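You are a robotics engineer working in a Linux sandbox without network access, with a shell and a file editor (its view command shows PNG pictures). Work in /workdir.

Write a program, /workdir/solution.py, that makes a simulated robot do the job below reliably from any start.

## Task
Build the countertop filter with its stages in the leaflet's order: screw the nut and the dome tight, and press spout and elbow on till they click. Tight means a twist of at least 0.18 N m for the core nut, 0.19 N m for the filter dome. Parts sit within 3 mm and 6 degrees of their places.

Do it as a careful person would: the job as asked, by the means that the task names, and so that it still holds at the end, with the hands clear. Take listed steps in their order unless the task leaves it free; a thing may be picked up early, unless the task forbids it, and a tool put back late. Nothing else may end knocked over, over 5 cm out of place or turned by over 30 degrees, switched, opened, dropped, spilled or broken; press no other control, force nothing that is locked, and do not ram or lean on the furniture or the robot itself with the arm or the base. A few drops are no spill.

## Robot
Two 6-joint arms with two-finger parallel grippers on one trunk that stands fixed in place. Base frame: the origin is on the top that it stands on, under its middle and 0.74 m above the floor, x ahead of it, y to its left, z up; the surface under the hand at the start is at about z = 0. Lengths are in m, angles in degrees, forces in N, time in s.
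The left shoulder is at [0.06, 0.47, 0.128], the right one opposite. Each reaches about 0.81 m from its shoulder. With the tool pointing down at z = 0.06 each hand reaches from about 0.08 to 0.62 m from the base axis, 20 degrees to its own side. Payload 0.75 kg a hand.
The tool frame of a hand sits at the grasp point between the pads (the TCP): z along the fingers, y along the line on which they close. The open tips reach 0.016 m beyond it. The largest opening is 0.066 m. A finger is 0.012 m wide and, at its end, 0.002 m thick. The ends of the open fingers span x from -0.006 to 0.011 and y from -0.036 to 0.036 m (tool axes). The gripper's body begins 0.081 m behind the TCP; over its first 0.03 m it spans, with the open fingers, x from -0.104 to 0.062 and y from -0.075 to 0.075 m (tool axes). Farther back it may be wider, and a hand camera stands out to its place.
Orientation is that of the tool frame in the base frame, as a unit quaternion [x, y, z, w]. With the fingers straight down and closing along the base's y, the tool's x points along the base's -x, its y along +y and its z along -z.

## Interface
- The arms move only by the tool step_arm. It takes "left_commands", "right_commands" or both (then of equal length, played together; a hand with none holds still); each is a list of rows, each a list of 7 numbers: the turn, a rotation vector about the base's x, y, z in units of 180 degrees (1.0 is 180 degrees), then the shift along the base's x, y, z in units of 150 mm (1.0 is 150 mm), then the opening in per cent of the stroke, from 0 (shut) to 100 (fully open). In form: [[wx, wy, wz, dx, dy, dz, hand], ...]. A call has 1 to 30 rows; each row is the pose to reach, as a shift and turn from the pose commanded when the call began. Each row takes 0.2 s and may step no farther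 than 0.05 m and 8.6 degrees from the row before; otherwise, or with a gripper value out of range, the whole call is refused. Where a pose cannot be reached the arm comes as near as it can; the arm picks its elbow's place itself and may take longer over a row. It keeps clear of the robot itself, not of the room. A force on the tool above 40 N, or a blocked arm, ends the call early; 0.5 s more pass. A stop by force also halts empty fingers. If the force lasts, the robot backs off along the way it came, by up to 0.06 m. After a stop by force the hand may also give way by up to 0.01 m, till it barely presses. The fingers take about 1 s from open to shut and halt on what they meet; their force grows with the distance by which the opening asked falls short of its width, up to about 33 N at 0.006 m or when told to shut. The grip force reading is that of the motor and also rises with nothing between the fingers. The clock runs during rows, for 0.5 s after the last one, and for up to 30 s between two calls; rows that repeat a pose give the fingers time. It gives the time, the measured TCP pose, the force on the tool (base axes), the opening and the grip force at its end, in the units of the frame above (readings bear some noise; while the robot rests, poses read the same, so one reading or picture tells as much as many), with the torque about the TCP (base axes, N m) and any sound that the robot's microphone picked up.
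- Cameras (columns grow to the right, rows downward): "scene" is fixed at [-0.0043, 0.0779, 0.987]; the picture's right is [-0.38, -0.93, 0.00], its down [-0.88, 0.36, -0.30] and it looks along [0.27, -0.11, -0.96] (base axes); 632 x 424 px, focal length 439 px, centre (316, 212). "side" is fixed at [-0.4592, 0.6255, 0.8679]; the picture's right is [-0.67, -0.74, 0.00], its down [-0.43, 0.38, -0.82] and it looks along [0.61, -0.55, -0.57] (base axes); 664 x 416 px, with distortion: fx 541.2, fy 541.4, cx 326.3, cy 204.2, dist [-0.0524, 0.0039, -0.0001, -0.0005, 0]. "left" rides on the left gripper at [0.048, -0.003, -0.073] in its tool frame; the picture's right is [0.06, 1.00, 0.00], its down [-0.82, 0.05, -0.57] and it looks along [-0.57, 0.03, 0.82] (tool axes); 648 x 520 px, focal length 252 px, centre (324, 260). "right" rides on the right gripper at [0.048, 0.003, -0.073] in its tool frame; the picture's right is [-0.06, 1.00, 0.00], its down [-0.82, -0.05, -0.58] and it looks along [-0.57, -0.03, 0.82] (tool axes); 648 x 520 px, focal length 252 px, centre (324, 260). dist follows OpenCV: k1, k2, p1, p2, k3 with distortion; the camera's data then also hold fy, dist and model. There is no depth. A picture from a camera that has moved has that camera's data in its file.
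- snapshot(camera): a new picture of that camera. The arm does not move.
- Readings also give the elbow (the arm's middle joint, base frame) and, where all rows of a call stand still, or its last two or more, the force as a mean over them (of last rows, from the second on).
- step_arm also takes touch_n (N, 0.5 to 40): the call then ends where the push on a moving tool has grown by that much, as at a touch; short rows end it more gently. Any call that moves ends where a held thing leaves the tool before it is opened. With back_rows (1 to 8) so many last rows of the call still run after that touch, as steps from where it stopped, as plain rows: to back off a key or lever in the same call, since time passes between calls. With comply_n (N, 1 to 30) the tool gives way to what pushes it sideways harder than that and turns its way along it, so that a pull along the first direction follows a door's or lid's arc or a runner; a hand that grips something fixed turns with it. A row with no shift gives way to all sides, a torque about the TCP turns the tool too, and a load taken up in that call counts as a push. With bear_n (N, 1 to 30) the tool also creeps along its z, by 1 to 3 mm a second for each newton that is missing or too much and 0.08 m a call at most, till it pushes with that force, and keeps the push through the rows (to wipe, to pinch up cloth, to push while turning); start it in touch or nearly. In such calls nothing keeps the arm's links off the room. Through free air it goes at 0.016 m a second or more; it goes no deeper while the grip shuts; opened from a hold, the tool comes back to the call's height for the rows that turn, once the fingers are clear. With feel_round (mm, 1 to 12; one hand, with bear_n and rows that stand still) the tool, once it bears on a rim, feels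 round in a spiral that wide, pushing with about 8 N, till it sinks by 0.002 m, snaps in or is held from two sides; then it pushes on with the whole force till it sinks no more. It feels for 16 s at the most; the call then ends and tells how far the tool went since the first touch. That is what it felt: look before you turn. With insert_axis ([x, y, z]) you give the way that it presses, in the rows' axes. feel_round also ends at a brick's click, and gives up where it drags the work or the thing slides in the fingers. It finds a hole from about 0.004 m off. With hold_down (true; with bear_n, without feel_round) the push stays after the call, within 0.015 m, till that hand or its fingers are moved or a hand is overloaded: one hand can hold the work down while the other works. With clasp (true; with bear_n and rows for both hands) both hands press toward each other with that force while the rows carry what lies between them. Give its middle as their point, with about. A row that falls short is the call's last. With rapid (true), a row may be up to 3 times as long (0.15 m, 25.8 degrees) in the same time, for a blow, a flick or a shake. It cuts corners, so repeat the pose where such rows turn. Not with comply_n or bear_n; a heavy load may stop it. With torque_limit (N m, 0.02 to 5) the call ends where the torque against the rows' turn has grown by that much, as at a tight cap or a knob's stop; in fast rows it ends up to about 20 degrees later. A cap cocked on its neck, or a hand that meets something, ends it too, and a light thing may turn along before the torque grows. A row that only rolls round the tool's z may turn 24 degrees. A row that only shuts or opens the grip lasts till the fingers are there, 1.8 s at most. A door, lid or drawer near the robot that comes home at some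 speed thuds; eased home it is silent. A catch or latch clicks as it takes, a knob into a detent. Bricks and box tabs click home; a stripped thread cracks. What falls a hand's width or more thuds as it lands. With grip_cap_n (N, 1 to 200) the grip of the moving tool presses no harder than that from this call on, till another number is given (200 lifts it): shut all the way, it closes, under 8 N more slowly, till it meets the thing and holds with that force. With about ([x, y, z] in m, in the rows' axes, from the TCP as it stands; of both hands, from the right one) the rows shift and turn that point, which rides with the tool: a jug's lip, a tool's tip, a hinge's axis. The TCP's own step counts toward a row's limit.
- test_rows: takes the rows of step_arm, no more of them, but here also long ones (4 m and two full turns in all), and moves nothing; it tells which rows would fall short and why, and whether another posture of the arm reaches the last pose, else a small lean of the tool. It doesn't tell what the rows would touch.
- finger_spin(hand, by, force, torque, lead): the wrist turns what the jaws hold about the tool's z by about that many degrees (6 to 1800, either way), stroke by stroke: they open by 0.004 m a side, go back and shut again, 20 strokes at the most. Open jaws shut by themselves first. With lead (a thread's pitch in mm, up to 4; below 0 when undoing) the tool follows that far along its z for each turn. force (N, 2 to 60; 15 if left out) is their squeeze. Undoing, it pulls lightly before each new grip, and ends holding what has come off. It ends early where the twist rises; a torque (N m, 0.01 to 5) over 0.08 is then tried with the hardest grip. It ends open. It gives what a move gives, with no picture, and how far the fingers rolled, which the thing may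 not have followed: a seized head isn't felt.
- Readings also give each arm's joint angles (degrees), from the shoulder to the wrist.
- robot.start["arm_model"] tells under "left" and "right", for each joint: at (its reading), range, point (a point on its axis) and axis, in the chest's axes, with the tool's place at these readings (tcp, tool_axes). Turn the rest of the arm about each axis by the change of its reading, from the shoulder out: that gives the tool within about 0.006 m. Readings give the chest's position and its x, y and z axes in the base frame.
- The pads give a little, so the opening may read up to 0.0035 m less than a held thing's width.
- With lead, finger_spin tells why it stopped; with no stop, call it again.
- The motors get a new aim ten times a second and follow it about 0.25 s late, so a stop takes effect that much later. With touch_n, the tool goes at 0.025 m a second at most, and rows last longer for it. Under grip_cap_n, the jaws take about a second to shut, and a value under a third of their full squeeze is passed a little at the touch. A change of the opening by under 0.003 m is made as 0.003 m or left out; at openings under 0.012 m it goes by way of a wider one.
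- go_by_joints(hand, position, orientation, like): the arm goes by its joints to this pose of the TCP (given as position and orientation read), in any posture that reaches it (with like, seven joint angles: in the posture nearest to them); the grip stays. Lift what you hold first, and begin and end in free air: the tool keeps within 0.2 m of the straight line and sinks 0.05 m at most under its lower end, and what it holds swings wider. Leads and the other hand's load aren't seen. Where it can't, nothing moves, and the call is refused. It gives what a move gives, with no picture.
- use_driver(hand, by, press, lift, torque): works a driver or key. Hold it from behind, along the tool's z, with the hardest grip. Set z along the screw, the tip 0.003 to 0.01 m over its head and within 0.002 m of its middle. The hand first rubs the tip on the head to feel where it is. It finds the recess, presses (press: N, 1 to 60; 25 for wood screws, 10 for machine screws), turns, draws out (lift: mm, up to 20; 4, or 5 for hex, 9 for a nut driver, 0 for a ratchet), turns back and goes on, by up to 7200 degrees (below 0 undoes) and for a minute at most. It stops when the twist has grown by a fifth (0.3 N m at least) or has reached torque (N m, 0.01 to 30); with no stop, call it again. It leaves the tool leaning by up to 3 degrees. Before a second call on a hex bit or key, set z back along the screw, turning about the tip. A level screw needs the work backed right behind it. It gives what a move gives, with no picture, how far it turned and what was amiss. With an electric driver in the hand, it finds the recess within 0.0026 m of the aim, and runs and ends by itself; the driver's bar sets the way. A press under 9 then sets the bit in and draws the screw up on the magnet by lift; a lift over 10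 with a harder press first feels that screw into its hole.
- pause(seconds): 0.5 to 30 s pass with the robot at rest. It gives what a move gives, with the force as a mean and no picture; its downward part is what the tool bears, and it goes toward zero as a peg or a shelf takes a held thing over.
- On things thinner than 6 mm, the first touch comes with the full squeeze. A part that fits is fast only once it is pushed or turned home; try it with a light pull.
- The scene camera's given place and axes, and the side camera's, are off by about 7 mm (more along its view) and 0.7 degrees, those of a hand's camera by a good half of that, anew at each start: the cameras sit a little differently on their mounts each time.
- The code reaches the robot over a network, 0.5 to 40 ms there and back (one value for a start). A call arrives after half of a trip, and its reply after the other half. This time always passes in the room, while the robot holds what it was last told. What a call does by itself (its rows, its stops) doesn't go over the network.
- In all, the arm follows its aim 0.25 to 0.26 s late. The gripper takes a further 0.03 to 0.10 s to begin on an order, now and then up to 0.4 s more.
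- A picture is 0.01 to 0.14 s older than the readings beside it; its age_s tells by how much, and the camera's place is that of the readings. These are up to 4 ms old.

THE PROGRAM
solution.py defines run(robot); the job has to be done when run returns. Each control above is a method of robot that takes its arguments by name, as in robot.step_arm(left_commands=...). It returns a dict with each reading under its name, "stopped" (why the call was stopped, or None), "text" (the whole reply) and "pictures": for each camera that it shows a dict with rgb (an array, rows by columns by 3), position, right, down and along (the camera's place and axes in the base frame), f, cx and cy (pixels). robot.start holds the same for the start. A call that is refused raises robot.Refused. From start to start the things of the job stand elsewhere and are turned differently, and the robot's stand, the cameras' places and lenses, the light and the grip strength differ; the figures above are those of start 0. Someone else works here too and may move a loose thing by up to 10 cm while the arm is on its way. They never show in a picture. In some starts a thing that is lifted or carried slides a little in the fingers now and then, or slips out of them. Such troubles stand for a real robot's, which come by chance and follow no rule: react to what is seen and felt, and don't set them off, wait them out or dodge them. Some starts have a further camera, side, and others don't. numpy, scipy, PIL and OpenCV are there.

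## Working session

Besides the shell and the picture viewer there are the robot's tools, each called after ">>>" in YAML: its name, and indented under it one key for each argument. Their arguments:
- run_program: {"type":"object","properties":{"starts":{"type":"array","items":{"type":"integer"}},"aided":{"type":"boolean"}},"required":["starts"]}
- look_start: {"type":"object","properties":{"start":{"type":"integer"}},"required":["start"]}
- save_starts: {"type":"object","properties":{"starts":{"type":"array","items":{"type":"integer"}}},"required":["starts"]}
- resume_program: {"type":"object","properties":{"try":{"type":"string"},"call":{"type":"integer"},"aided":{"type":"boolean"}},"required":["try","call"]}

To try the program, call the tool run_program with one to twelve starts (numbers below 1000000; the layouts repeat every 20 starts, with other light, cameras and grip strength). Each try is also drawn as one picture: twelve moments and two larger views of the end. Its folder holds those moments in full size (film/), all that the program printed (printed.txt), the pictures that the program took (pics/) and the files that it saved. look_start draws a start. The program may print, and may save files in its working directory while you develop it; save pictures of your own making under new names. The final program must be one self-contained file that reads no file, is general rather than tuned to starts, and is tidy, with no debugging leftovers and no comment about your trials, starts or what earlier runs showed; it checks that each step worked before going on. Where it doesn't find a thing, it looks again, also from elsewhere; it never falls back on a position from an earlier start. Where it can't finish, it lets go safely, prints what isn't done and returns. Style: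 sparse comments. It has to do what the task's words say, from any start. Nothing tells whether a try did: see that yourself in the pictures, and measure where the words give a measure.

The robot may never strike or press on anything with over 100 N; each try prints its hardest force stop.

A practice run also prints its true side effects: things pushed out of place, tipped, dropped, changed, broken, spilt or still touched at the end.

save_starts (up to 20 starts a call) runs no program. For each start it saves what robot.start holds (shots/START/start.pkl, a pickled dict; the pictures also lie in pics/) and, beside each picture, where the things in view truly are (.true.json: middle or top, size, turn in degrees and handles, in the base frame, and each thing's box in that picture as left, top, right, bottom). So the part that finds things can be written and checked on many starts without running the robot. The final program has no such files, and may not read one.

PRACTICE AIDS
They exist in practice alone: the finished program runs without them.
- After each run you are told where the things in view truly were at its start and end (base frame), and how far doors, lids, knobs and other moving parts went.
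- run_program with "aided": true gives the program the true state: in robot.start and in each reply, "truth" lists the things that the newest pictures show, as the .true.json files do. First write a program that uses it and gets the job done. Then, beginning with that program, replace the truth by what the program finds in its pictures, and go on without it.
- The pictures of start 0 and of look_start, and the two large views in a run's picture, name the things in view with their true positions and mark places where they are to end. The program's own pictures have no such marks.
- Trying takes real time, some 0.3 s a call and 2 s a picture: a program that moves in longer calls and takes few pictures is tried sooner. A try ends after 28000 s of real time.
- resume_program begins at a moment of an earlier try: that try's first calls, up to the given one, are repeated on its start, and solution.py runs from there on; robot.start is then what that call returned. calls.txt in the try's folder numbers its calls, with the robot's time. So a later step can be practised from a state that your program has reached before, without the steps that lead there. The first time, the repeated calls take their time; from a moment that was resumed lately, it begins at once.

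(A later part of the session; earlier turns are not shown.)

>>> run_program:
  starts: [312,313,314,315,316,317,318,319,320,321,324,325]

```text
start 312: the program ran to its end; ended at 1124 s after 713 calls; force stops 0; side effects: none; picture: runs/049_start312/film.png
truly, at the start (base frame, m): filter base middle [0.256, -0.006, 0.082], turned -46.0 degrees; core seal middle [0.293, 0.247, 0.014], turned 87.0 degrees; sediment stage middle [0.34, 0.179, 0.014], turned 87.0 degrees; alloy stage middle [0.257, 0.314, 0.014], turned 87.0 degrees; carbon stage middle [0.413, 0.24, 0.014], turned 87.0 degrees; mineral stage middle [0.25, 0.184, 0.014], turned 87.0 degrees; stone stage middle [0.347, 0.309, 0.014], turned 87.0 degrees; pressure plate middle [0.232, -0.198, 0.016], turned 90.0 degrees; core nut middle [0.232, -0.263, 0.011], turned -90.0 degrees; filter dome middle [0.387, -0.214, 0.086], turned -90.0 degrees; spout middle [0.358, -0.324, 0.075], turned -90.0 degrees; inlet elbow middle [0.266, -0.329, 0.021], turned -90.0 degrees; countertop filter leaflet middle [0.595, -0.005, 0.133], turned -90.0 degrees; dome tray middle [0.317, -0.264, 0.016], turned -90.0 degrees; stage tray middle [0.338, 0.244, 0.007], turned -93.0 degrees; red tea towel middle [0.336, 0.475, 0.022], its own corners [[0.376, 0.457, 0.001], [0.431, 0.388, 0.044], [0.276, 0.451, 0.001], [0.336, 0.592, 0.001]], 21% lying open
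truly, at the end (base frame, m): filter base middle [0.253, -0.006, 0.082], turned -45.0 degrees; core seal middle [0.253, -0.006, 0.04], turned -26.0 degrees; sediment stage middle [0.253, -0.007, 0.052], turned -25.0 degrees; alloy stage middle [0.253, -0.007, 0.072], turned -32.0 degrees; carbon stage middle [0.253, -0.007, 0.092], turned -43.0 degrees; mineral stage middle [0.253, -0.006, 0.112], turned -33.0 degrees; stone stage middle [0.253, -0.007, 0.132], turned -43.0 degrees; pressure plate middle [0.253, -0.006, 0.146], turned 100.0 degrees; core nut middle [0.253, -0.006, 0.157], turned -84.0 degrees; filter dome middle [0.253, -0.006, 0.106], turned -48.0 degrees; spout middle [0.265, -0.082, 0.102], turned -46.0 degrees; inlet elbow middle [0.217, 0.058, 0.047], turned -46.0 degrees; red tea towel middle [0.336, 0.475, 0.022], its own corners [[0.376, 0.457, 0.001], [0.431, 0.388, 0.044], [0.276, 0.451, 0.001], [0.336, 0.592, 0.001]], 21% lying open; dome tray middle [0.313, -0.265, 0.016], turned -91.0 degrees; stage tray middle [0.338, 0.244, 0.007], turned -93.0 degrees

start 313: the program ran to its end; ended at 1170 s after 741 calls; force stops 0; side effects: none; picture: runs/049_start313/film.png
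truly, at the start (base frame, m): filter base middle [0.358, -0.058, 0.082], turned 40.0 degrees; core seal middle [0.293, 0.183, 0.014], turned 96.0 degrees; sediment stage middle [0.349, 0.124, 0.014], turned 96.0 degrees; alloy stage middle [0.247, 0.244, 0.014], turned 96.0 degrees; carbon stage middle [0.412, 0.195, 0.014], turned 96.0 degrees; mineral stage middle [0.259, 0.115, 0.014], turned 96.0 degrees; stone stage middle [0.336, 0.253, 0.014], turned 96.0 degrees; pressure plate middle [0.241, -0.237, 0.016], turned 92.0 degrees; core nut middle [0.243, -0.302, 0.011], turned -88.0 degrees; filter dome middle [0.396, -0.246, 0.086], turned -88.0 degrees; spout middle [0.373, -0.357, 0.075], turned -87.0 degrees; inlet elbow middle [0.281, -0.366, 0.021], turned -88.0 degrees; stage tray middle [0.338, 0.188, 0.007], turned -84.0 degrees; countertop filter leaflet middle [0.595, -0.055, 0.133], turned -90.0 degrees; dome tray middle [0.328, -0.298, 0.016], turned -88.0 degrees; red tea towel middle [0.336, 0.425, 0.022], its own corners [[0.377, 0.407, 0.001], [0.431, 0.338, 0.044], [0.276, 0.401, 0.001], [0.337, 0.542, 0.001]], 21% lying open
truly, at the end (base frame, m): filter base middle [0.355, -0.051, 0.082], turned 34.0 degrees; core seal middle [0.354, -0.05, 0.04], turned -178.0 degrees; sediment stage middle [0.355, -0.05, 0.052], turned -161.0 degrees; alloy stage middle [0.355, -0.05, 0.072], turned -160.0 degrees; carbon stage middle [0.354, -0.05, 0.092], turned -51.0 degrees; mineral stage middle [0.355, -0.051, 0.112], turned -141.0 degrees; stone stage middle [0.355, -0.051, 0.132], turned -160.0 degrees; pressure plate middle [0.355, -0.051, 0.146], turned 88.0 degrees; core nut middle [0.355, -0.051, 0.157], turned -96.0 degrees; filter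 dome middle [0.355, -0.051, 0.106], turned -27.0 degrees; spout middle [0.432, -0.054, 0.102], turned 35.0 degrees; inlet elbow middle [0.284, -0.074, 0.047], turned 34.0 degrees; red tea towel middle [0.336, 0.425, 0.022], its own corners [[0.377, 0.407, 0.001], [0.431, 0.338, 0.044], [0.276, 0.401, 0.001], [0.337, 0.542, 0.001]], 21% lying open; dome tray middle [0.329, -0.298, 0.016], turned -87.0 degrees; stage tray middle [0.337, 0.189, 0.007], turned -85.0 degrees

start 314: the program ran to its end; ended at 1177 s after 725 calls; force stops 0; side effects: none; picture: runs/049_start314/film.png
truly, at the start (base frame, m): filter base middle [0.243, -0.05, 0.082], turned 59.0 degrees; core seal middle [0.298, 0.191, 0.014], turned 91.0 degrees; sediment stage middle [0.348, 0.127, 0.014], turned 91.0 degrees; alloy stage middle [0.257, 0.256, 0.014], turned 91.0 degrees; carbon stage middle [0.418, 0.192, 0.014], turned 91.0 degrees; mineral stage middle [0.258, 0.126, 0.014], turned 91.0 degrees; stone stage middle [0.347, 0.257, 0.014], turned 91.0 degrees; pressure plate middle [0.23, -0.252, 0.016], turned 91.0 degrees; core nut middle [0.231, -0.317, 0.011], turned -89.0 degrees; filter dome middle [0.386, -0.265, 0.086], turned -89.0 degrees; spout middle [0.359, -0.376, 0.075], turned -89.0 degrees; inlet elbow middle [0.267, -0.382, 0.021], turned -89.0 degrees; stage tray middle [0.343, 0.192, 0.007], turned -89.0 degrees; countertop filter leaflet middle [0.595, -0.055, 0.133], turned -90.0 degrees; dome tray middle [0.316, -0.316, 0.016], turned -89.0 degrees; red tea towel middle [0.336, 0.425, 0.022], its own corners [[0.377, 0.407, 0.001], [0.431, 0.338, 0.044], [0.276, 0.401, 0.001], [0.337, 0.542, 0.001]], 21% lying open
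truly, at the end (base frame, m): filter base middle [0.239, -0.051, 0.082], turned 63.0 degrees; core seal middle [0.239, -0.051, 0.04], turned 173.0 degrees; sediment stage middle [0.239, -0.051, 0.052], turned 172.0 degrees; alloy stage middle [0.239, -0.052, 0.072], turned -167.0 degrees; carbon stage middle [0.239, -0.051, 0.092], turned -53.0 degrees; mineral stage middle [0.239, -0.051, 0.112], turned -140.0 degrees; stone stage middle [0.239, -0.052, 0.132], turned -170.0 degrees; pressure plate middle [0.239, -0.051, 0.146], turned 105.0 degrees; core nut middle [0.239, -0.051, 0.157], turned -73.0 degrees; filter dome middle [0.239, -0.051, 0.106], turned 1.0 degrees; spout middle [0.308, -0.017, 0.102], turned 63.0 degrees; inlet elbow middle [0.189, -0.105, 0.047], turned 64.0 degrees; red tea towel middle [0.336, 0.425, 0.022], its own corners [[0.377, 0.407, 0.001], [0.431, 0.338, 0.044], [0.276, 0.401, 0.001], [0.337, 0.542, 0.001]], 21% lying open; dome tray middle [0.316, -0.317, 0.016], turned -89.0 degrees; stage tray middle [0.342, 0.192, 0.007], turned -89.0 degrees

start 315: the program ran to its end; ended at 1353 s after 830 calls; force stops 0; side effects: none; picture: runs/049_start315/film.png
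truly, at the start (base frame, m): filter base middle [0.291, -0.082, 0.082], turned 159.0 degrees; core seal middle [0.292, 0.173, 0.014], turned 94.0 degrees; sediment stage middle [0.347, 0.112, 0.014], turned 94.0 degrees; alloy stage middle [0.248, 0.235, 0.014], turned 94.0 degrees; carbon stage middle [0.412, 0.182, 0.014], turned 94.0 degrees; mineral stage middle [0.257, 0.106, 0.014], turned 94.0 degrees; stone stage middle [0.338, 0.242, 0.014], turned 94.0 degrees; pressure plate middle [0.215, -0.242, 0.016], turned 90.0 degrees; core nut middle [0.215, -0.307, 0.011], turned -90.0 degrees; filter dome middle [0.37, -0.257, 0.086], turned -90.0 degrees; spout middle [0.342, -0.367, 0.075], turned -90.0 degrees; inlet elbow middle [0.25, -0.373, 0.021], turned -90.0 degrees; stage tray middle [0.337, 0.176, 0.007], turned -86.0 degrees; dome tray middle [0.3, -0.307, 0.016], turned -90.0 degrees; countertop filter leaflet middle [0.595, -0.055, 0.133], turned -90.0 degrees; red tea towel middle [0.336, 0.425, 0.022], its own corners [[0.376, 0.407, 0.001], [0.431, 0.338, 0.044], [0.276, 0.401, 0.001], [0.336, 0.542, 0.001]], 21% lying open
truly, at the end (base frame, m): filter base middle [0.277, -0.077, 0.082], turned 156.0 degrees; core seal middle [0.277, -0.077, 0.04], turned -28.0 degrees; sediment stage middle [0.277, -0.077, 0.052], turned -28.0 degrees; alloy stage middle [0.277, -0.076, 0.072], turned -48.0 degrees; carbon stage middle [0.276, -0.076, 0.092], turned -49.0 degrees; mineral stage middle [0.277, -0.077, 0.112], turned -42.0 degrees; stone stage middle [0.276, -0.077, 0.132], turned -53.0 degrees; pressure plate middle [0.276, -0.077, 0.146], turned 88.0 degrees; core nut middle [0.277, -0.077, 0.157], turned -104.0 degrees; filter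 dome middle [0.277, -0.077, 0.106], turned -6.0 degrees; spout middle [0.239, -0.01, 0.102], turned 154.0 degrees; inlet elbow middle [0.458, -0.129, 0.01], turned -89.0 degrees; red tea towel middle [0.336, 0.425, 0.022], its own corners [[0.376, 0.407, 0.001], [0.431, 0.338, 0.044], [0.276, 0.401, 0.001], [0.336, 0.542, 0.001]], 21% lying open; dome tray middle [0.299, -0.308, 0.016], turned -90.0 degrees; stage tray middle [0.338, 0.176, 0.007], turned -86.0 degrees
Not done: inlet elbow (the inlet elbow is not where it was).

start 316: the program ran to its end; ended at 1094 s after 694 calls; force stops 0; side effects: none; picture: runs/049_start316/film.png
truly, at the start (base frame, m): filter base middle [0.375, -0.056, 0.082], turned 97.0 degrees; core seal middle [0.287, 0.183, 0.014], turned 90.0 degrees; sediment stage middle [0.337, 0.118, 0.014], turned 90.0 degrees; alloy stage middle [0.247, 0.248, 0.014], turned 90.0 degrees; carbon stage middle [0.407, 0.183, 0.014], turned 90.0 degrees; mineral stage middle [0.247, 0.118, 0.014], turned 90.0 degrees; stone stage middle [0.337, 0.248, 0.014], turned 90.0 degrees; pressure plate middle [0.23, -0.252, 0.016], turned 90.0 degrees; core nut middle [0.229, -0.317, 0.011], turned -90.0 degrees; filter dome middle [0.385, -0.269, 0.086], turned -90.0 degrees; spout middle [0.356, -0.379, 0.075], turned -90.0 degrees; inlet elbow middle [0.264, -0.384, 0.021], turned -90.0 degrees; stage tray middle [0.332, 0.183, 0.007], turned -90.0 degrees; dome tray middle [0.314, -0.318, 0.016], turned -90.0 degrees; countertop filter leaflet middle [0.59, 0.019, 0.133], turned -89.0 degrees; red tea towel middle [0.336, 0.425, 0.022], its own corners [[0.376, 0.407, 0.001], [0.431, 0.338, 0.044], [0.276, 0.401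, 0.001], [0.336, 0.542, 0.001]], 21% lying open
truly, at the end (base frame, m): filter base middle [0.374, -0.056, 0.082], turned 98.0 degrees; core seal middle [0.374, -0.055, 0.04], turned -64.0 degrees; sediment stage middle [0.374, -0.056, 0.052], turned -41.0 degrees; alloy stage middle [0.374, -0.055, 0.072], turned -43.0 degrees; carbon stage middle [0.374, -0.055, 0.092], turned -47.0 degrees; mineral stage middle [0.374, -0.056, 0.112], turned -43.0 degrees; stone stage middle [0.374, -0.056, 0.132], turned -54.0 degrees; pressure plate middle [0.374, -0.056, 0.146], turned 96.0 degrees; core nut middle [0.374, -0.056, 0.157], turned -89.0 degrees; filter dome middle [0.374, -0.056, 0.106], turned -3.0 degrees; spout middle [0.41, 0.013, 0.102], turned 101.0 degrees; inlet elbow middle [0.364, -0.129, 0.047], turned 98.0 degrees; red tea towel middle [0.336, 0.425, 0.022], its own corners [[0.376, 0.407, 0.001], [0.431, 0.338, 0.044], [0.276, 0.401, 0.001], [0.336, 0.542, 0.001]], 21% lying open; dome tray middle [0.314, -0.319, 0.016], turned -90.0 degrees; stage tray middle [0.332, 0.183, 0.007], turned -90.0 degrees

start 317: the program ran to its end; ended at 1202 s after 766 calls; force stops 0; side effects: none; picture: runs/049_start317/film.png
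truly, at the start (base frame, m): filter base middle [0.339, -0.041, 0.082], turned 165.0 degrees; core seal middle [0.287, 0.175, 0.014], turned 89.0 degrees; sediment stage middle [0.335, 0.109, 0.014], turned 89.0 degrees; alloy stage middle [0.248, 0.241, 0.014], turned 89.0 degrees; carbon stage middle [0.407, 0.172, 0.014], turned 89.0 degrees; mineral stage middle [0.245, 0.111, 0.014], turned 89.0 degrees; stone stage middle [0.338, 0.239, 0.014], turned 89.0 degrees; pressure plate middle [0.245, -0.24, 0.016], turned 90.0 degrees; core nut middle [0.245, -0.305, 0.011], turned -90.0 degrees; filter dome middle [0.4, -0.255, 0.086], turned -90.0 degrees; spout middle [0.372, -0.365, 0.075], turned -90.0 degrees; inlet elbow middle [0.28, -0.371, 0.021], turned -90.0 degrees; stage tray middle [0.332, 0.174, 0.007], turned -91.0 degrees; dome tray middle [0.33, -0.305, 0.016], turned -90.0 degrees; countertop filter leaflet middle [0.589, 0.012, 0.133], turned -91.0 degrees; red tea towel middle [0.336, 0.425, 0.022], its own corners [[0.376, 0.407, 0.001], [0.431, 0.338, 0.044], [0.276, 0.401, 0.001], [0.336, 0.542, 0.001]], 21% lying open
truly, at the end (base frame, m): filter base middle [0.337, -0.043, 0.082], turned 165.0 degrees; core seal middle [0.337, -0.043, 0.04], turned 177.0 degrees; sediment stage middle [0.338, -0.043, 0.052], turned 177.0 degrees; alloy stage middle [0.338, -0.043, 0.072], turned -162.0 degrees; carbon stage middle [0.337, -0.043, 0.092], turned -42.0 degrees; mineral stage middle [0.338, -0.043, 0.112], turned -141.0 degrees; stone stage middle [0.338, -0.043, 0.132], turned -162.0 degrees; pressure plate middle [0.337, -0.043, 0.146], turned 101.0 degrees; core nut middle [0.337, -0.043, 0.157], turned -78.0 degrees; filter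 dome middle [0.337, -0.043, 0.106], turned -28.0 degrees; spout middle [0.289, 0.017, 0.102], turned 165.0 degrees; inlet elbow middle [0.401, -0.08, 0.047], turned 165.0 degrees; red tea towel middle [0.336, 0.425, 0.022], its own corners [[0.376, 0.407, 0.001], [0.431, 0.338, 0.044], [0.276, 0.401, 0.001], [0.336, 0.542, 0.001]], 21% lying open; dome tray middle [0.328, -0.305, 0.016], turned -90.0 degrees; stage tray middle [0.332, 0.174, 0.007], turned -91.0 degrees

start 318: the program ran to its end; ended at 1061 s after 676 calls; force stops 0; side effects: none; picture: runs/049_start318/film.png
truly, at the start (base frame, m): filter base middle [0.3, -0.054, 0.082], turned -54.0 degrees; core seal middle [0.285, 0.195, 0.014], turned 90.0 degrees; sediment stage middle [0.335, 0.13, 0.014], turned 90.0 degrees; alloy stage middle [0.245, 0.26, 0.014], turned 90.0 degrees; carbon stage middle [0.405, 0.195, 0.014], turned 90.0 degrees; mineral stage middle [0.245, 0.13, 0.014], turned 90.0 degrees; stone stage middle [0.335, 0.26, 0.014], turned 90.0 degrees; pressure plate middle [0.241, -0.238, 0.016], turned 87.0 degrees; core nut middle [0.237, -0.302, 0.011], turned -93.0 degrees; filter dome middle [0.395, -0.261, 0.086], turned -93.0 degrees; spout middle [0.361, -0.37, 0.075], turned -93.0 degrees; inlet elbow middle [0.269, -0.37, 0.021], turned -93.0 degrees; stage tray middle [0.33, 0.195, 0.007], turned -90.0 degrees; countertop filter leaflet middle [0.595, -0.055, 0.133], turned -90.0 degrees; red tea towel middle [0.336, 0.425, 0.022], its own corners [[0.376, 0.407, 0.001], [0.431, 0.338, 0.044], [0.276, 0.401, 0.001], [0.336, 0.542, 0.001]], 21% lying open; dome tray middle [0.322, -0.307, 0.016], turned -93.0 degrees
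truly, at the end (base frame, m): filter base middle [0.299, -0.054, 0.082], turned -53.0 degrees; core seal middle [0.299, -0.053, 0.04], turned -19.0 degrees; sediment stage middle [0.3, -0.053, 0.052], turned -44.0 degrees; alloy stage middle [0.299, -0.053, 0.072], turned -44.0 degrees; carbon stage middle [0.299, -0.053, 0.092], turned -48.0 degrees; mineral stage middle [0.3, -0.053, 0.112], turned -42.0 degrees; stone stage middle [0.3, -0.053, 0.132], turned -64.0 degrees; pressure plate middle [0.3, -0.054, 0.146], turned 100.0 degrees; core nut middle [0.299, -0.054, 0.157], turned -87.0 degrees; filter dome middle [0.299, -0.054, 0.106], turned -17.0 degrees; spout middle [0.3, -0.13, 0.102], turned -55.0 degrees; inlet elbow middle [0.273, 0.015, 0.047], turned -56.0 degrees; red tea towel middle [0.336, 0.425, 0.022], its own corners [[0.376, 0.407, 0.001], [0.431, 0.338, 0.044], [0.276, 0.401, 0.001], [0.336, 0.542, 0.001]], 21% lying open; dome tray middle [0.322, -0.307, 0.016], turned -93.0 degrees; stage tray middle [0.33, 0.195, 0.007], turned -90.0 degrees

start 319: the program ran to its end; ended at 1159 s after 760 calls; force stops 0; side effects: none; picture: runs/049_start319/film.png
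truly, at the start (base frame, m): filter base middle [0.307, -0.066, 0.082], turned -154.0 degrees; core seal middle [0.285, 0.195, 0.014], turned 90.0 degrees; sediment stage middle [0.335, 0.13, 0.014], turned 90.0 degrees; alloy stage middle [0.245, 0.26, 0.014], turned 90.0 degrees; carbon stage middle [0.405, 0.195, 0.014], turned 90.0 degrees; mineral stage middle [0.245, 0.13, 0.014], turned 90.0 degrees; stone stage middle [0.335, 0.26, 0.014], turned 90.0 degrees; pressure plate middle [0.233, -0.247, 0.016], turned 89.0 degrees; core nut middle [0.232, -0.312, 0.011], turned -91.0 degrees; filter dome middle [0.388, -0.264, 0.086], turned -91.0 degrees; spout middle [0.358, -0.374, 0.075], turned -91.0 degrees; inlet elbow middle [0.266, -0.378, 0.021], turned -91.0 degrees; stage tray middle [0.33, 0.195, 0.007], turned -90.0 degrees; countertop filter leaflet middle [0.573, -0.159, 0.133], turned -92.0 degrees; dome tray middle [0.317, -0.313, 0.016], turned -91.0 degrees; red tea towel middle [0.336, 0.425, 0.022], its own corners [[0.377, 0.407, 0.001], [0.431, 0.338, 0.044], [0.276, 0.401, 0.001], [0.337, 0.542, 0.001]], 21% lying open
truly, at the end (base frame, m): filter base middle [0.309, -0.067, 0.082], turned -156.0 degrees; core seal middle [0.31, -0.068, 0.04], turned -132.0 degrees; sediment stage middle [0.31, -0.067, 0.052], turned -162.0 degrees; alloy stage middle [0.31, -0.067, 0.072], turned -173.0 degrees; carbon stage middle [0.309, -0.067, 0.092], turned -62.0 degrees; mineral stage middle [0.309, -0.067, 0.112], turned -152.0 degrees; stone stage middle [0.309, -0.067, 0.132], turned -173.0 degrees; pressure plate middle [0.31, -0.067, 0.146], turned 87.0 degrees; core nut middle [0.309, -0.067, 0.157], turned -93.0 degrees; filter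 dome middle [0.309, -0.067, 0.106], turned -6.0 degrees; spout middle [0.233, -0.051, 0.102], turned -154.0 degrees; inlet elbow middle [0.382, -0.056, 0.047], turned -154.0 degrees; red tea towel middle [0.336, 0.425, 0.022], its own corners [[0.377, 0.407, 0.001], [0.431, 0.338, 0.044], [0.276, 0.401, 0.001], [0.337, 0.542, 0.001]], 21% lying open; dome tray middle [0.316, -0.313, 0.016], turned -91.0 degrees; stage tray middle [0.33, 0.195, 0.007], turned -90.0 degrees

start 320: the program ran to its end; ended at 1722 s after 1096 calls; force stops 0; side effects: none; picture: runs/049_start320/film.png
truly, at the start (base frame, m): filter base middle [0.24, -0.061, 0.082], turned 132.0 degrees; core seal middle [0.297, 0.189, 0.014], turned 87.0 degrees; sediment stage middle [0.344, 0.121, 0.014], turned 87.0 degrees; alloy stage middle [0.261, 0.256, 0.014], turned 87.0 degrees; carbon stage middle [0.417, 0.182, 0.014], turned 87.0 degrees; mineral stage middle [0.254, 0.126, 0.014], turned 87.0 degrees; stone stage middle [0.351, 0.251, 0.014], turned 87.0 degrees; pressure plate middle [0.216, -0.244, 0.016], turned 93.0 degrees; core nut middle [0.219, -0.309, 0.011], turned -87.0 degrees; filter dome middle [0.371, -0.25, 0.086], turned -87.0 degrees; spout middle [0.349, -0.362, 0.075], turned -87.0 degrees; inlet elbow middle [0.258, -0.373, 0.021], turned -87.0 degrees; stage tray middle [0.342, 0.186, 0.007], turned -93.0 degrees; countertop filter leaflet middle [0.595, -0.055, 0.133], turned -90.0 degrees; dome tray middle [0.304, -0.304, 0.016], turned -87.0 degrees; red tea towel middle [0.336, 0.425, 0.022], its own corners [[0.376, 0.407, 0.001], [0.431, 0.338, 0.044], [0.276, 0.401, 0.001], [0.336, 0.542, 0.001]], 21% lying open
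truly, at the end (base frame, m): filter base middle [0.237, -0.064, 0.082], turned 135.0 degrees; core seal middle [0.237, -0.064, 0.04], turned -31.0 degrees; sediment stage middle [0.238, -0.064, 0.052], turned -50.0 degrees; alloy stage middle [0.238, -0.064, 0.072], turned -51.0 degrees; carbon stage middle [0.238, -0.064, 0.092], turned -60.0 degrees; mineral stage middle [0.238, -0.064, 0.112], turned -52.0 degrees; stone stage middle [0.237, -0.064, 0.132], turned -70.0 degrees; pressure plate middle [0.237, -0.064, 0.146], turned 106.0 degrees; core nut middle [0.237, -0.064, 0.157], turned -11.0 degrees; filter dome middle [0.237, -0.064, 0.106], turned -7.0 degrees; spout middle [0.226, 0.012, 0.102], turned 134.0 degrees; inlet elbow middle [0.273, -0.128, 0.047], turned 134.0 degrees; red tea towel middle [0.336, 0.425, 0.022], its own corners [[0.376, 0.407, 0.001], [0.431, 0.338, 0.044], [0.276, 0.401, 0.001], [0.336, 0.542, 0.001]], 21% lying open; dome tray middle [0.309, -0.299, 0.016], turned -86.0 degrees; stage tray middle [0.342, 0.186, 0.007], turned -93.0 degrees

start 321: the program ran to its end; ended at 1380 s after 865 calls; force stops 0; side effects: none; picture: runs/049_start321/film.png
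truly, at the start (base frame, m): filter base middle [0.337, -0.115, 0.082], turned -154.0 degrees; core seal middle [0.285, 0.145, 0.014], turned 90.0 degrees; sediment stage middle [0.335, 0.08, 0.014], turned 90.0 degrees; alloy stage middle [0.245, 0.21, 0.014], turned 90.0 degrees; carbon stage middle [0.405, 0.145, 0.014], turned 90.0 degrees; mineral stage middle [0.245, 0.08, 0.014], turned 90.0 degrees; stone stage middle [0.335, 0.21, 0.014], turned 90.0 degrees; pressure plate middle [0.23, -0.3, 0.016], turned 95.0 degrees; core nut middle [0.236, -0.365, 0.011], turned -85.0 degrees; filter dome middle [0.385, -0.3, 0.086], turned -85.0 degrees; spout middle [0.368, -0.413, 0.075], turned -84.0 degrees; inlet elbow middle [0.277, -0.427, 0.021], turned -85.0 degrees; stage tray middle [0.33, 0.145, 0.007], turned -90.0 degrees; red tea towel middle [0.336, 0.375, 0.022], its own corners [[0.376, 0.357, 0.001], [0.431, 0.288, 0.044], [0.276, 0.351, 0.001], [0.336, 0.492, 0.001]], 21% lying open; countertop filter leaflet middle [0.587, -0.102, 0.133], turned -91.0 degrees; dome tray middle [0.32, -0.357, 0.016], turned -85.0 degrees
truly, at the end (base frame, m): filter base middle [0.337, -0.115, 0.082], turned -155.0 degrees; core seal middle [0.336, -0.115, 0.04], turned -169.0 degrees; sediment stage middle [0.337, -0.115, 0.052], turned -177.0 degrees; alloy stage middle [0.337, -0.115, 0.072], turned -171.0 degrees; carbon stage middle [0.337, -0.115, 0.092], turned -40.0 degrees; mineral stage middle [0.336, -0.115, 0.112], turned -149.0 degrees; stone stage middle [0.337, -0.115, 0.132], turned -170.0 degrees; pressure plate middle [0.337, -0.116, 0.146], turned 95.0 degrees; core nut middle [0.337, -0.115, 0.157], turned 52.0 degrees; filter dome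 middle [0.337, -0.115, 0.106], turned 14.0 degrees; spout middle [0.261, -0.1, 0.102], turned -154.0 degrees; inlet elbow middle [0.282, -0.415, 0.023], turned -80.0 degrees; red tea towel middle [0.336, 0.375, 0.022], its own corners [[0.376, 0.357, 0.001], [0.431, 0.288, 0.044], [0.276, 0.351, 0.001], [0.336, 0.492, 0.001]], 21% lying open; dome tray middle [0.33, -0.364, 0.016], turned -84.0 degrees
Not done: inlet elbow (the inlet elbow is held up above its seat).

start 324: the program ran to its end; ended at 407 s after 243 calls; force stops 0; side effects: none; picture: runs/049_start324/film.png
truly, at the start (base frame, m): filter base middle [0.355, -0.043, 0.082], turned 96.0 degrees; core seal middle [0.298, 0.195, 0.014], turned 89.0 degrees; sediment stage middle [0.347, 0.13, 0.014], turned 89.0 degrees; alloy stage middle [0.259, 0.261, 0.014], turned 89.0 degrees; carbon stage middle [0.418, 0.193, 0.014], turned 89.0 degrees; mineral stage middle [0.257, 0.131, 0.014], turned 89.0 degrees; stone stage middle [0.349, 0.26, 0.014], turned 89.0 degrees; pressure plate middle [0.235, -0.239, 0.016], turned 83.0 degrees; core nut middle [0.228, -0.304, 0.011], turned -97.0 degrees; filter dome middle [0.388, -0.273, 0.086], turned -97.0 degrees; spout middle [0.347, -0.379, 0.075], turned -97.0 degrees; inlet elbow middle [0.255, -0.374, 0.021], turned -97.0 degrees; stage tray middle [0.343, 0.195, 0.007], turned -91.0 degrees; dome tray middle [0.312, -0.314, 0.016], turned -97.0 degrees; red tea towel middle [0.336, 0.425, 0.022], its own corners [[0.377, 0.407, 0.001], [0.431, 0.338, 0.044], [0.276, 0.401, 0.001], [0.337, 0.542, 0.001]], 21% lying open; countertop filter leaflet middle [0.595, -0.055, 0.133], turned -90.0 degrees
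truly, at the end (base frame, m): filter base middle [0.358, -0.045, 0.082], turned 93.0 degrees; core seal middle [0.312, 0.309, 0.013], turned -29.0 degrees; sediment stage middle [0.349, 0.126, 0.014], turned 88.0 degrees; alloy stage middle [0.259, 0.261, 0.014], turned 88.0 degrees; carbon stage middle [0.418, 0.193, 0.014], turned 89.0 degrees; mineral stage middle [0.257, 0.131, 0.014], turned 89.0 degrees; stone stage middle [0.349, 0.259, 0.014], turned 89.0 degrees; pressure plate middle [0.235, -0.239, 0.016], turned 83.0 degrees; core nut middle [0.228, -0.304, 0.011], turned -97.0 degrees; filter dome middle [0.388, -0.273, 0.086], turned -97.0 degrees; spout middle [0.347, -0.379, 0.075], turned -97.0 degrees; inlet elbow middle [0.255, -0.374, 0.021], turned -97.0 degrees; red tea towel middle [0.336, 0.426, 0.022], its own corners [[0.377, 0.407, 0.001], [0.431, 0.338, 0.044], [0.276, 0.401, 0.001], [0.337, 0.542, 0.001]], 21% lying open; dome tray middle [0.312, -0.314, 0.016], turned -97.0 degrees; stage tray middle [0.343, 0.194, 0.007], turned -91.0 degrees
Not done: core seal, sediment stage, alloy stage, carbon stage, mineral stage, stone stage, pressure plate, core nut, filter dome, spout, inlet elbow (the core seal is not where it was).

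start 325: the program ran to its end; ended at 1142 s after 719 calls; force stops 0; side effects: none; picture: runs/049_start325/film.png
truly, at the start (base frame, m): filter base middle [0.255, -0.07, 0.082], turned 84.0 degrees; core seal middle [0.286, 0.186, 0.014], turned 91.0 degrees; sediment stage middle [0.338, 0.122, 0.014], turned 91.0 degrees; alloy stage middle [0.245, 0.25, 0.014], turned 91.0 degrees; carbon stage middle [0.406, 0.188, 0.014], turned 91.0 degrees; mineral stage middle [0.248, 0.12, 0.014], turned 91.0 degrees; stone stage middle [0.335, 0.252, 0.014], turned 91.0 degrees; pressure plate middle [0.234, -0.253, 0.016], turned 95.0 degrees; core nut middle [0.239, -0.317, 0.011], turned -85.0 degrees; filter dome middle [0.39, -0.254, 0.086], turned -85.0 degrees; spout middle [0.371, -0.366, 0.075], turned -85.0 degrees; inlet elbow middle [0.28, -0.38, 0.021], turned -85.0 degrees; stage tray middle [0.331, 0.187, 0.007], turned -89.0 degrees; countertop filter leaflet middle [0.586, -0.034, 0.133], turned -88.0 degrees; dome tray middle [0.324, -0.31, 0.016], turned -85.0 degrees; red tea towel middle [0.336, 0.425, 0.022], its own corners [[0.376, 0.407, 0.001], [0.431, 0.338, 0.044], [0.276, 0.401, 0.001], [0.336, 0.542, 0.001]], 21% lying open
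truly, at the end (base frame, m): filter base middle [0.244, -0.069, 0.082], turned 84.0 degrees; core seal middle [0.244, -0.069, 0.04], turned -28.0 degrees; sediment stage middle [0.244, -0.069, 0.052], turned -29.0 degrees; alloy stage middle [0.244, -0.069, 0.072], turned -49.0 degrees; carbon stage middle [0.244, -0.069, 0.092], turned -58.0 degrees; mineral stage middle [0.244, -0.07, 0.112], turned -49.0 degrees; stone stage middle [0.244, -0.07, 0.132], turned -67.0 degrees; pressure plate middle [0.244, -0.069, 0.146], turned 106.0 degrees; core nut middle [0.244, -0.069, 0.157], turned -92.0 degrees; filter dome middle [0.244, -0.069, 0.106], turned -45.0 degrees; spout middle [0.296, -0.012, 0.102], turned 86.0 degrees; inlet elbow middle [0.217, -0.138, 0.047], turned 84.0 degrees; red tea towel middle [0.336, 0.425, 0.022], its own corners [[0.376, 0.407, 0.001], [0.431, 0.338, 0.044], [0.276, 0.401, 0.001], [0.336, 0.542, 0.001]], 21% lying open; dome tray middle [0.322, -0.31, 0.016], turned -85.0 degrees; stage tray middle [0.332, 0.187, 0.007], turned -89.0 degrees
```

```bash
cd /workdir; for s in 315 321 324 320; do echo "== $s"; cat runs/049_start$s/printed.txt; ls runs/049_start$s/pics | wc -l; ls runs/049_start$s/pics | tail -4; done; cat tools/build.py; ls tools; df -h /workdir | tail -1
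```

```text
== 315
Not done: inlet elbow (the inlet elbow is not where it was).
278
880_right.json
880_right.png
882_right.json
882_right.png
== 321
Not done: inlet elbow (the inlet elbow is held up above its seat).
260
866_right.json
866_right.png
874_right.json
874_right.png
== 324
Not done: core seal, sediment stage, alloy stage, carbon stage, mineral stage, stone stage, pressure plate, core nut, filter dome, spout, inlet elbow (the core seal is not where it was).
98
274_left.json
274_left.png
276_left.json
276_left.png
== 320
324
970_right.json
970_right.png
978_right.json
978_right.png
import sys,glob,re
final='final' in sys.argv; extra=[a for a in sys.argv[1:] if a.endswith('.py')]
files=sorted(glob.glob('/workdir/src/[1-9]_*.py'))
txt=''.join(open(f).read() for f in files)
if final:
    txt=''.join(l for l in txt.splitlines(True) if not l.rstrip().endswith('#D'))
else:
    txt+=open('/workdir/src/0_dev.txt').read()+''.join('\n\n'+open(f).read() for f in extra)
    txt+='''
_run = run
def run(robot):
    t0 = time.process_time()
    try: _run(Recorder(robot))
    finally:
        pickle.dump(DEV['trace'], open('trace.pkl', 'wb')); log('cpu', time.process_time() - t0)
'''
open('/workdir/solution.py','w').write(txt); compile(txt,'solution.py','exec'); print(len(txt.splitlines()),'lines')
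abs1.py
abs2.py
an2.py
an2b.py
build.py
c1.py
c2.py
c3.py
c4.py
c5.py
c6.py
c7.py
c8.py
crop.py
dev.py
ed.py
fitlib.py
fits.py
g1.py
g2.py
g3.py
g4.py
g5.py
g6.py
g7.py
g8.py
h1.py
k1.py
k10.py
k11.py
k2.py
k3.py
k4.py
k5.py
k6.py
k7.py
k8.py
k9.py
lagan.py
lint.py
logm.py
mont.py
pert.py
pics.py
reach1.py
s1.py
s2.py
s3.py
s4.py
s5.py
s6.py
shapefit.py
show.sh
sim.py
sp1.py
sp2.py
st1.py
stiff.py
strokes.py
t1.py
t2.py
t3.py
t4.py
t5.py
t6.py
t7.py
tr.py
truth.py
u1.py
u2.py
u3.py
u4.py
vis1.py
w1.py
w2.py
w3.py
w4.py
w5.py
w6.py
w7.py
x1.py
x2.py
x3.py
x4.py
x5.py
x6.py
x7.py
x8.py
/dev/vda        252G   16G   66G  19% /
```

View /workdir/runs/049_start324/film.png

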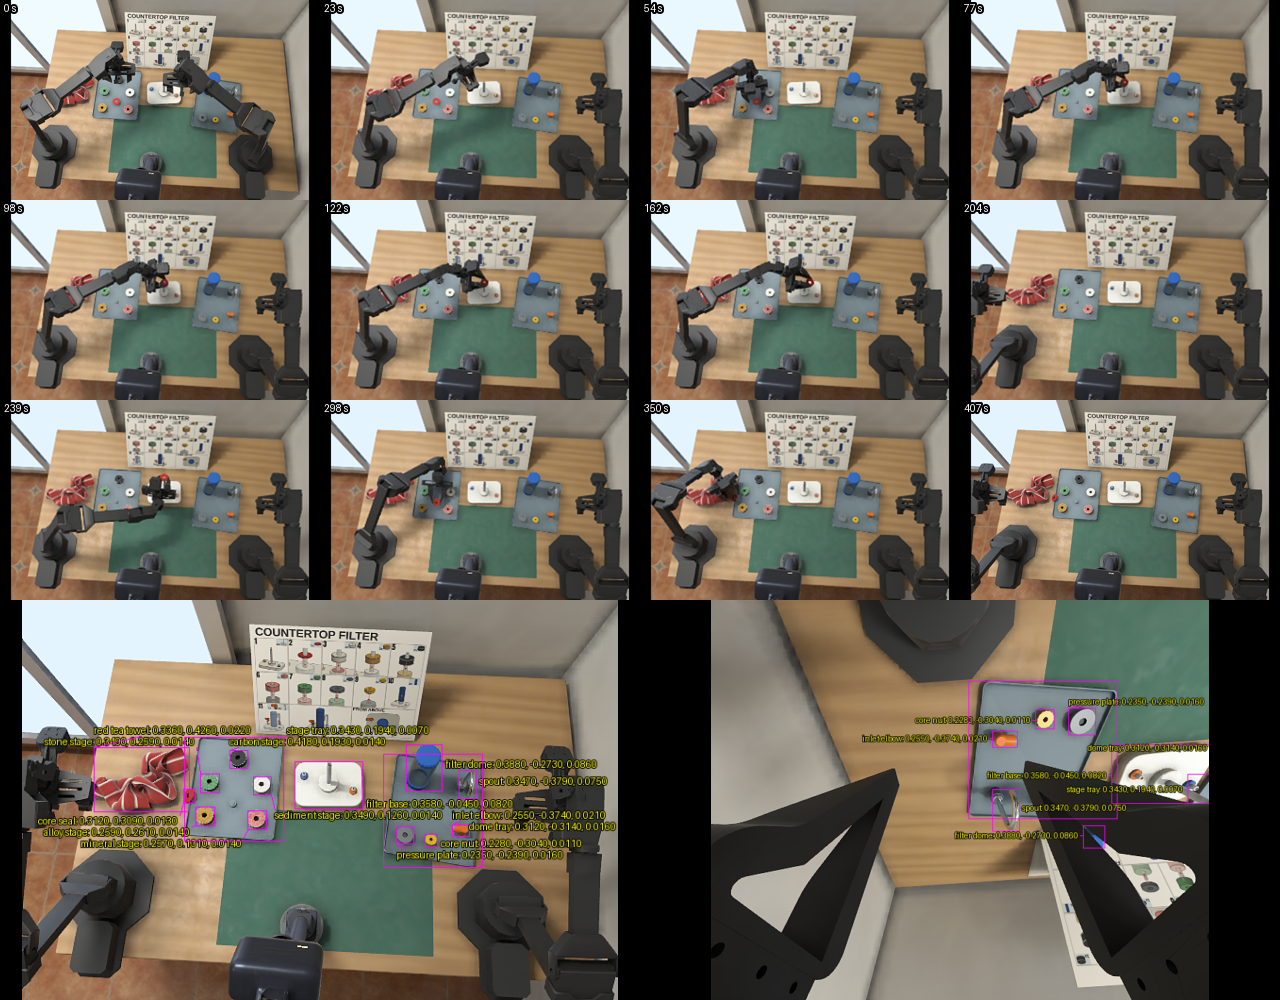

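```bash
cd /workdir && cat tools/mont.py | head -30; ls runs/049_start324/pics/*.png | xargs -n1 basename | tr '\n' ' '; cat src/0_dev.txt; cat exp/f4.py; grep -n "#D" src/*.py | wc -l
```

```text
import sys, cv2, numpy as np
def mont(files, out, cols=2, scale=1.0, rot=False):
    ims=[cv2.imread(f) for f in files]
    if rot: ims=[i[::-1,::-1].copy() for i in ims]
    ims=[cv2.resize(i,None,fx=scale,fy=scale,interpolation=cv2.INTER_CUBIC if scale>1 else cv2.INTER_AREA) for i in ims]
    h=max(i.shape[0] for i in ims); w=max(i.shape[1] for i in ims)
    rows=(len(ims)+cols-1)//cols
    M=np.zeros((rows*h,cols*w,3),np.uint8)
    for k,i in enumerate(ims):
        cv2.putText(i,files[k][-24:],(3,12),0,0.4,(0,255,255),1)
        M[k//cols*h:k//cols*h+i.shape[0],k%cols*w:k%cols*w+i.shape[1]]=i
    cv2.imwrite(out,M)
if __name__=='__main__':
    mont(sys.argv[4:],sys.argv[1],int(sys.argv[2]),float(sys.argv[3]))
000_left.png 000_right.png 000_scene.png 000_side.png 004_scene.png 005_left.png 009_left.png 011_left.png 014_left.png 016_left.png 019_left.png 021_left.png 024_left.png 026_left.png 029_left.png 039_left.png 043_left.png 046_left.png 051_left.png 059_left.png 062_left.png 070_left.png 081_left.png 099_left.png 111_left.png 123_left.png 139_left.png 145_scene.png 149_left.png 157_left.png 164_scene.png 168_left.png 173_left.png 181_left.png 188_left.png 194_left.png 202_left.png 247_scene.png 249_left.png 252_left.png 254_left.png 256_left.png 259_left.png 265_scene.png 267_left.png 269_left.png 272_left.png 274_left.png 276_left.png 

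import os, pickle, time
np.set_printoptions(precision=2, suppress=True, linewidth=200)
DEV = dict(calls=[], trace=[], n=0, t=0, quiet=False, out='.')
def log(*a):
    with open(DEV['out'] + '/log.txt', 'a') as f:
        print('%3d %5.1f' % (DEV['n'], DEV['t']), *[('%.2f' % x) if isinstance(x, float) else x for x in a], file=f)
def trace(kind, **k): DEV['trace'].append((kind, k))
def note(tag, view, fit, *a):
    log(tag, 'q %.2f n %d c %.2f' % (fit.quality, fit.count, getattr(fit, 'colour', 0)), 1000 * fit.pose[:3, 3], 'tilt', np.degrees(fit.pose[:2, 2]), 'yaw %.1f' % heading(fit.pose[:, 0]), *a)
    im = np.clip(view.image[..., ::-1], 0, 255).astype(np.uint8).copy(); im[~view.free] //= 2
    im = cv2.resize(im, None, fx=2, fy=2)
    if id(view) in getattr(fit, 'marks', {}):
        for p, o, g in zip(*fit.marks[id(view)]):
            cv2.circle(im, tuple(map(int, (2 * p + 0.5).round())), 1, (0, 255, 0) if abs(o) < 1 and g > 0.034 else (0, 0, 255), -1)
    os.makedirs(DEV['out'] + '/fits', exist_ok=True)
    cv2.imwrite(DEV['out'] + '/fits/%03d_%s.jpg' % (DEV['n'], tag.replace(' ', '_')), im, [1, 85])
class Recorder:
    def __init__(s, robot):
        s.robot, s.start, s.Refused = robot, robot.start, robot.Refused
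        s.keep('start', {}, robot.start)
    def keep(s, name, k, r):
        r = dict(r)
        if 'pictures' in r:
            r['pictures'] = {c: dict(p, rgb=cv2.imencode('.png', p['rgb'], [16, 1])[1]) for c, p in r['pictures'].items()}
        with open('calls.pkl', 'ab') as f: pickle.dump((name, k, r), f)
    def __getattr__(s, name):
        def call(**k):
            DEV['n'] += 1
            r = getattr(s.robot, name)(**k); s.keep(name, k, r)
            DEV['t'] = r.get('t', DEV['t']); DEV['truth'] = r.get('truth', DEV.get('truth'))
            usual = ('stops so far', 'left_', 'right_', 'chest', 't:', 'left joints allow', 'right joints allow', 'taken', 'truth')
            odd = [l for l in r['text'].split('\n') if l and not l.startswith(usual)]
            if odd and name != 'snapshot': log('      >>', name, odd)
            return r
        return call
class _Out(pickle.Pickler):
    def persistent_id(s, o): return o.name if isinstance(o, Part) else None
class _In(pickle.Unpickler):
    def persistent_load(s, n): return next(p for p in PARTS if p.name == n)
def checkpoint(job, tag, **extra):
    log('=====', tag)
    st = dict(job={k: v for k, v in job.__dict__.items() if k not in ('robot', 'arms')}, n=DEV['n'], extra=extra,
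              arms={h: {k: v for k, v in a.__dict__.items() if k != 'robot'} for h, a in job.arms.items()})
    with open(DEV['out'] + '/ck_%03d_%s.pkl' % (DEV['n'], tag.replace(' ', '_')), 'wb') as f: _Out(f).dump(st)
def restore(robot, path):
    st = _In(open(path, 'rb')).load(); job = Job.__new__(Job); job.__dict__.update(st['job']); job.robot = robot; job.arms = {}
    for h, d in st['arms'].items():
        a = job.arms[h] = Arm.__new__(Arm); a.__dict__.update(d); a.robot = robot
    DEV['n'] = st['n']; job.__dict__.setdefault('shunned', [])
    return job, st['extra']
def truly(robot, camera, *names):
    r = robot.snapshot(camera=camera)
    for t in (r.get('truth') or {}).get('things', []) if isinstance(r.get('truth'), dict) else r.get('truth') or []:
        if any(n in t['name'] for n in names): log('   TRUE', t['name'], t['centre'], 'yaw', t.get('yaw'), 'tilt', t.get('tilt'), t.get('foot_top_z'))
    return r
def layout(robot):
    p = np.array(robot.start['left_position'] + robot.start['right_position'])
    T = robot.start['truth']; T = T.get('things', T) if isinstance(T, dict) else T
    b = next(t for t in T if t['name'] == 'filter base')
    import json
    def base(s):
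        J = json.load(open('/workdir/shots/%d/pics/000_scene.true.json' % s)); J = J.get('things', J) if isinstance(J, dict) else J
        return next(t for t in J if t['name'] == 'filter base')['centre']
    return int(np.argmin([np.linalg.norm(np.subtract(base(s), b['centre'])) for s in range(20)]))
def tell(arm, tag):
    log(tag, 1000 * arm.tool[:3, 3], 'tilt', np.degrees(arm.tool[:2, 2]), 'j5 %.1f' % arm.joints[5], arm.force, arm.reply[arm.side + '_ft_torque'], 'w %.1f' % (1000 * arm.width), 'push %.1f' % arm.push)
def truly(*a): pass
_run0 = run
def run(robot):
    try: _run0(robot)
    except Exception:
        import traceback; log(traceback.format_exc()); print('CRASH', traceback.format_exc(limit=-1)[-300:])
46
```

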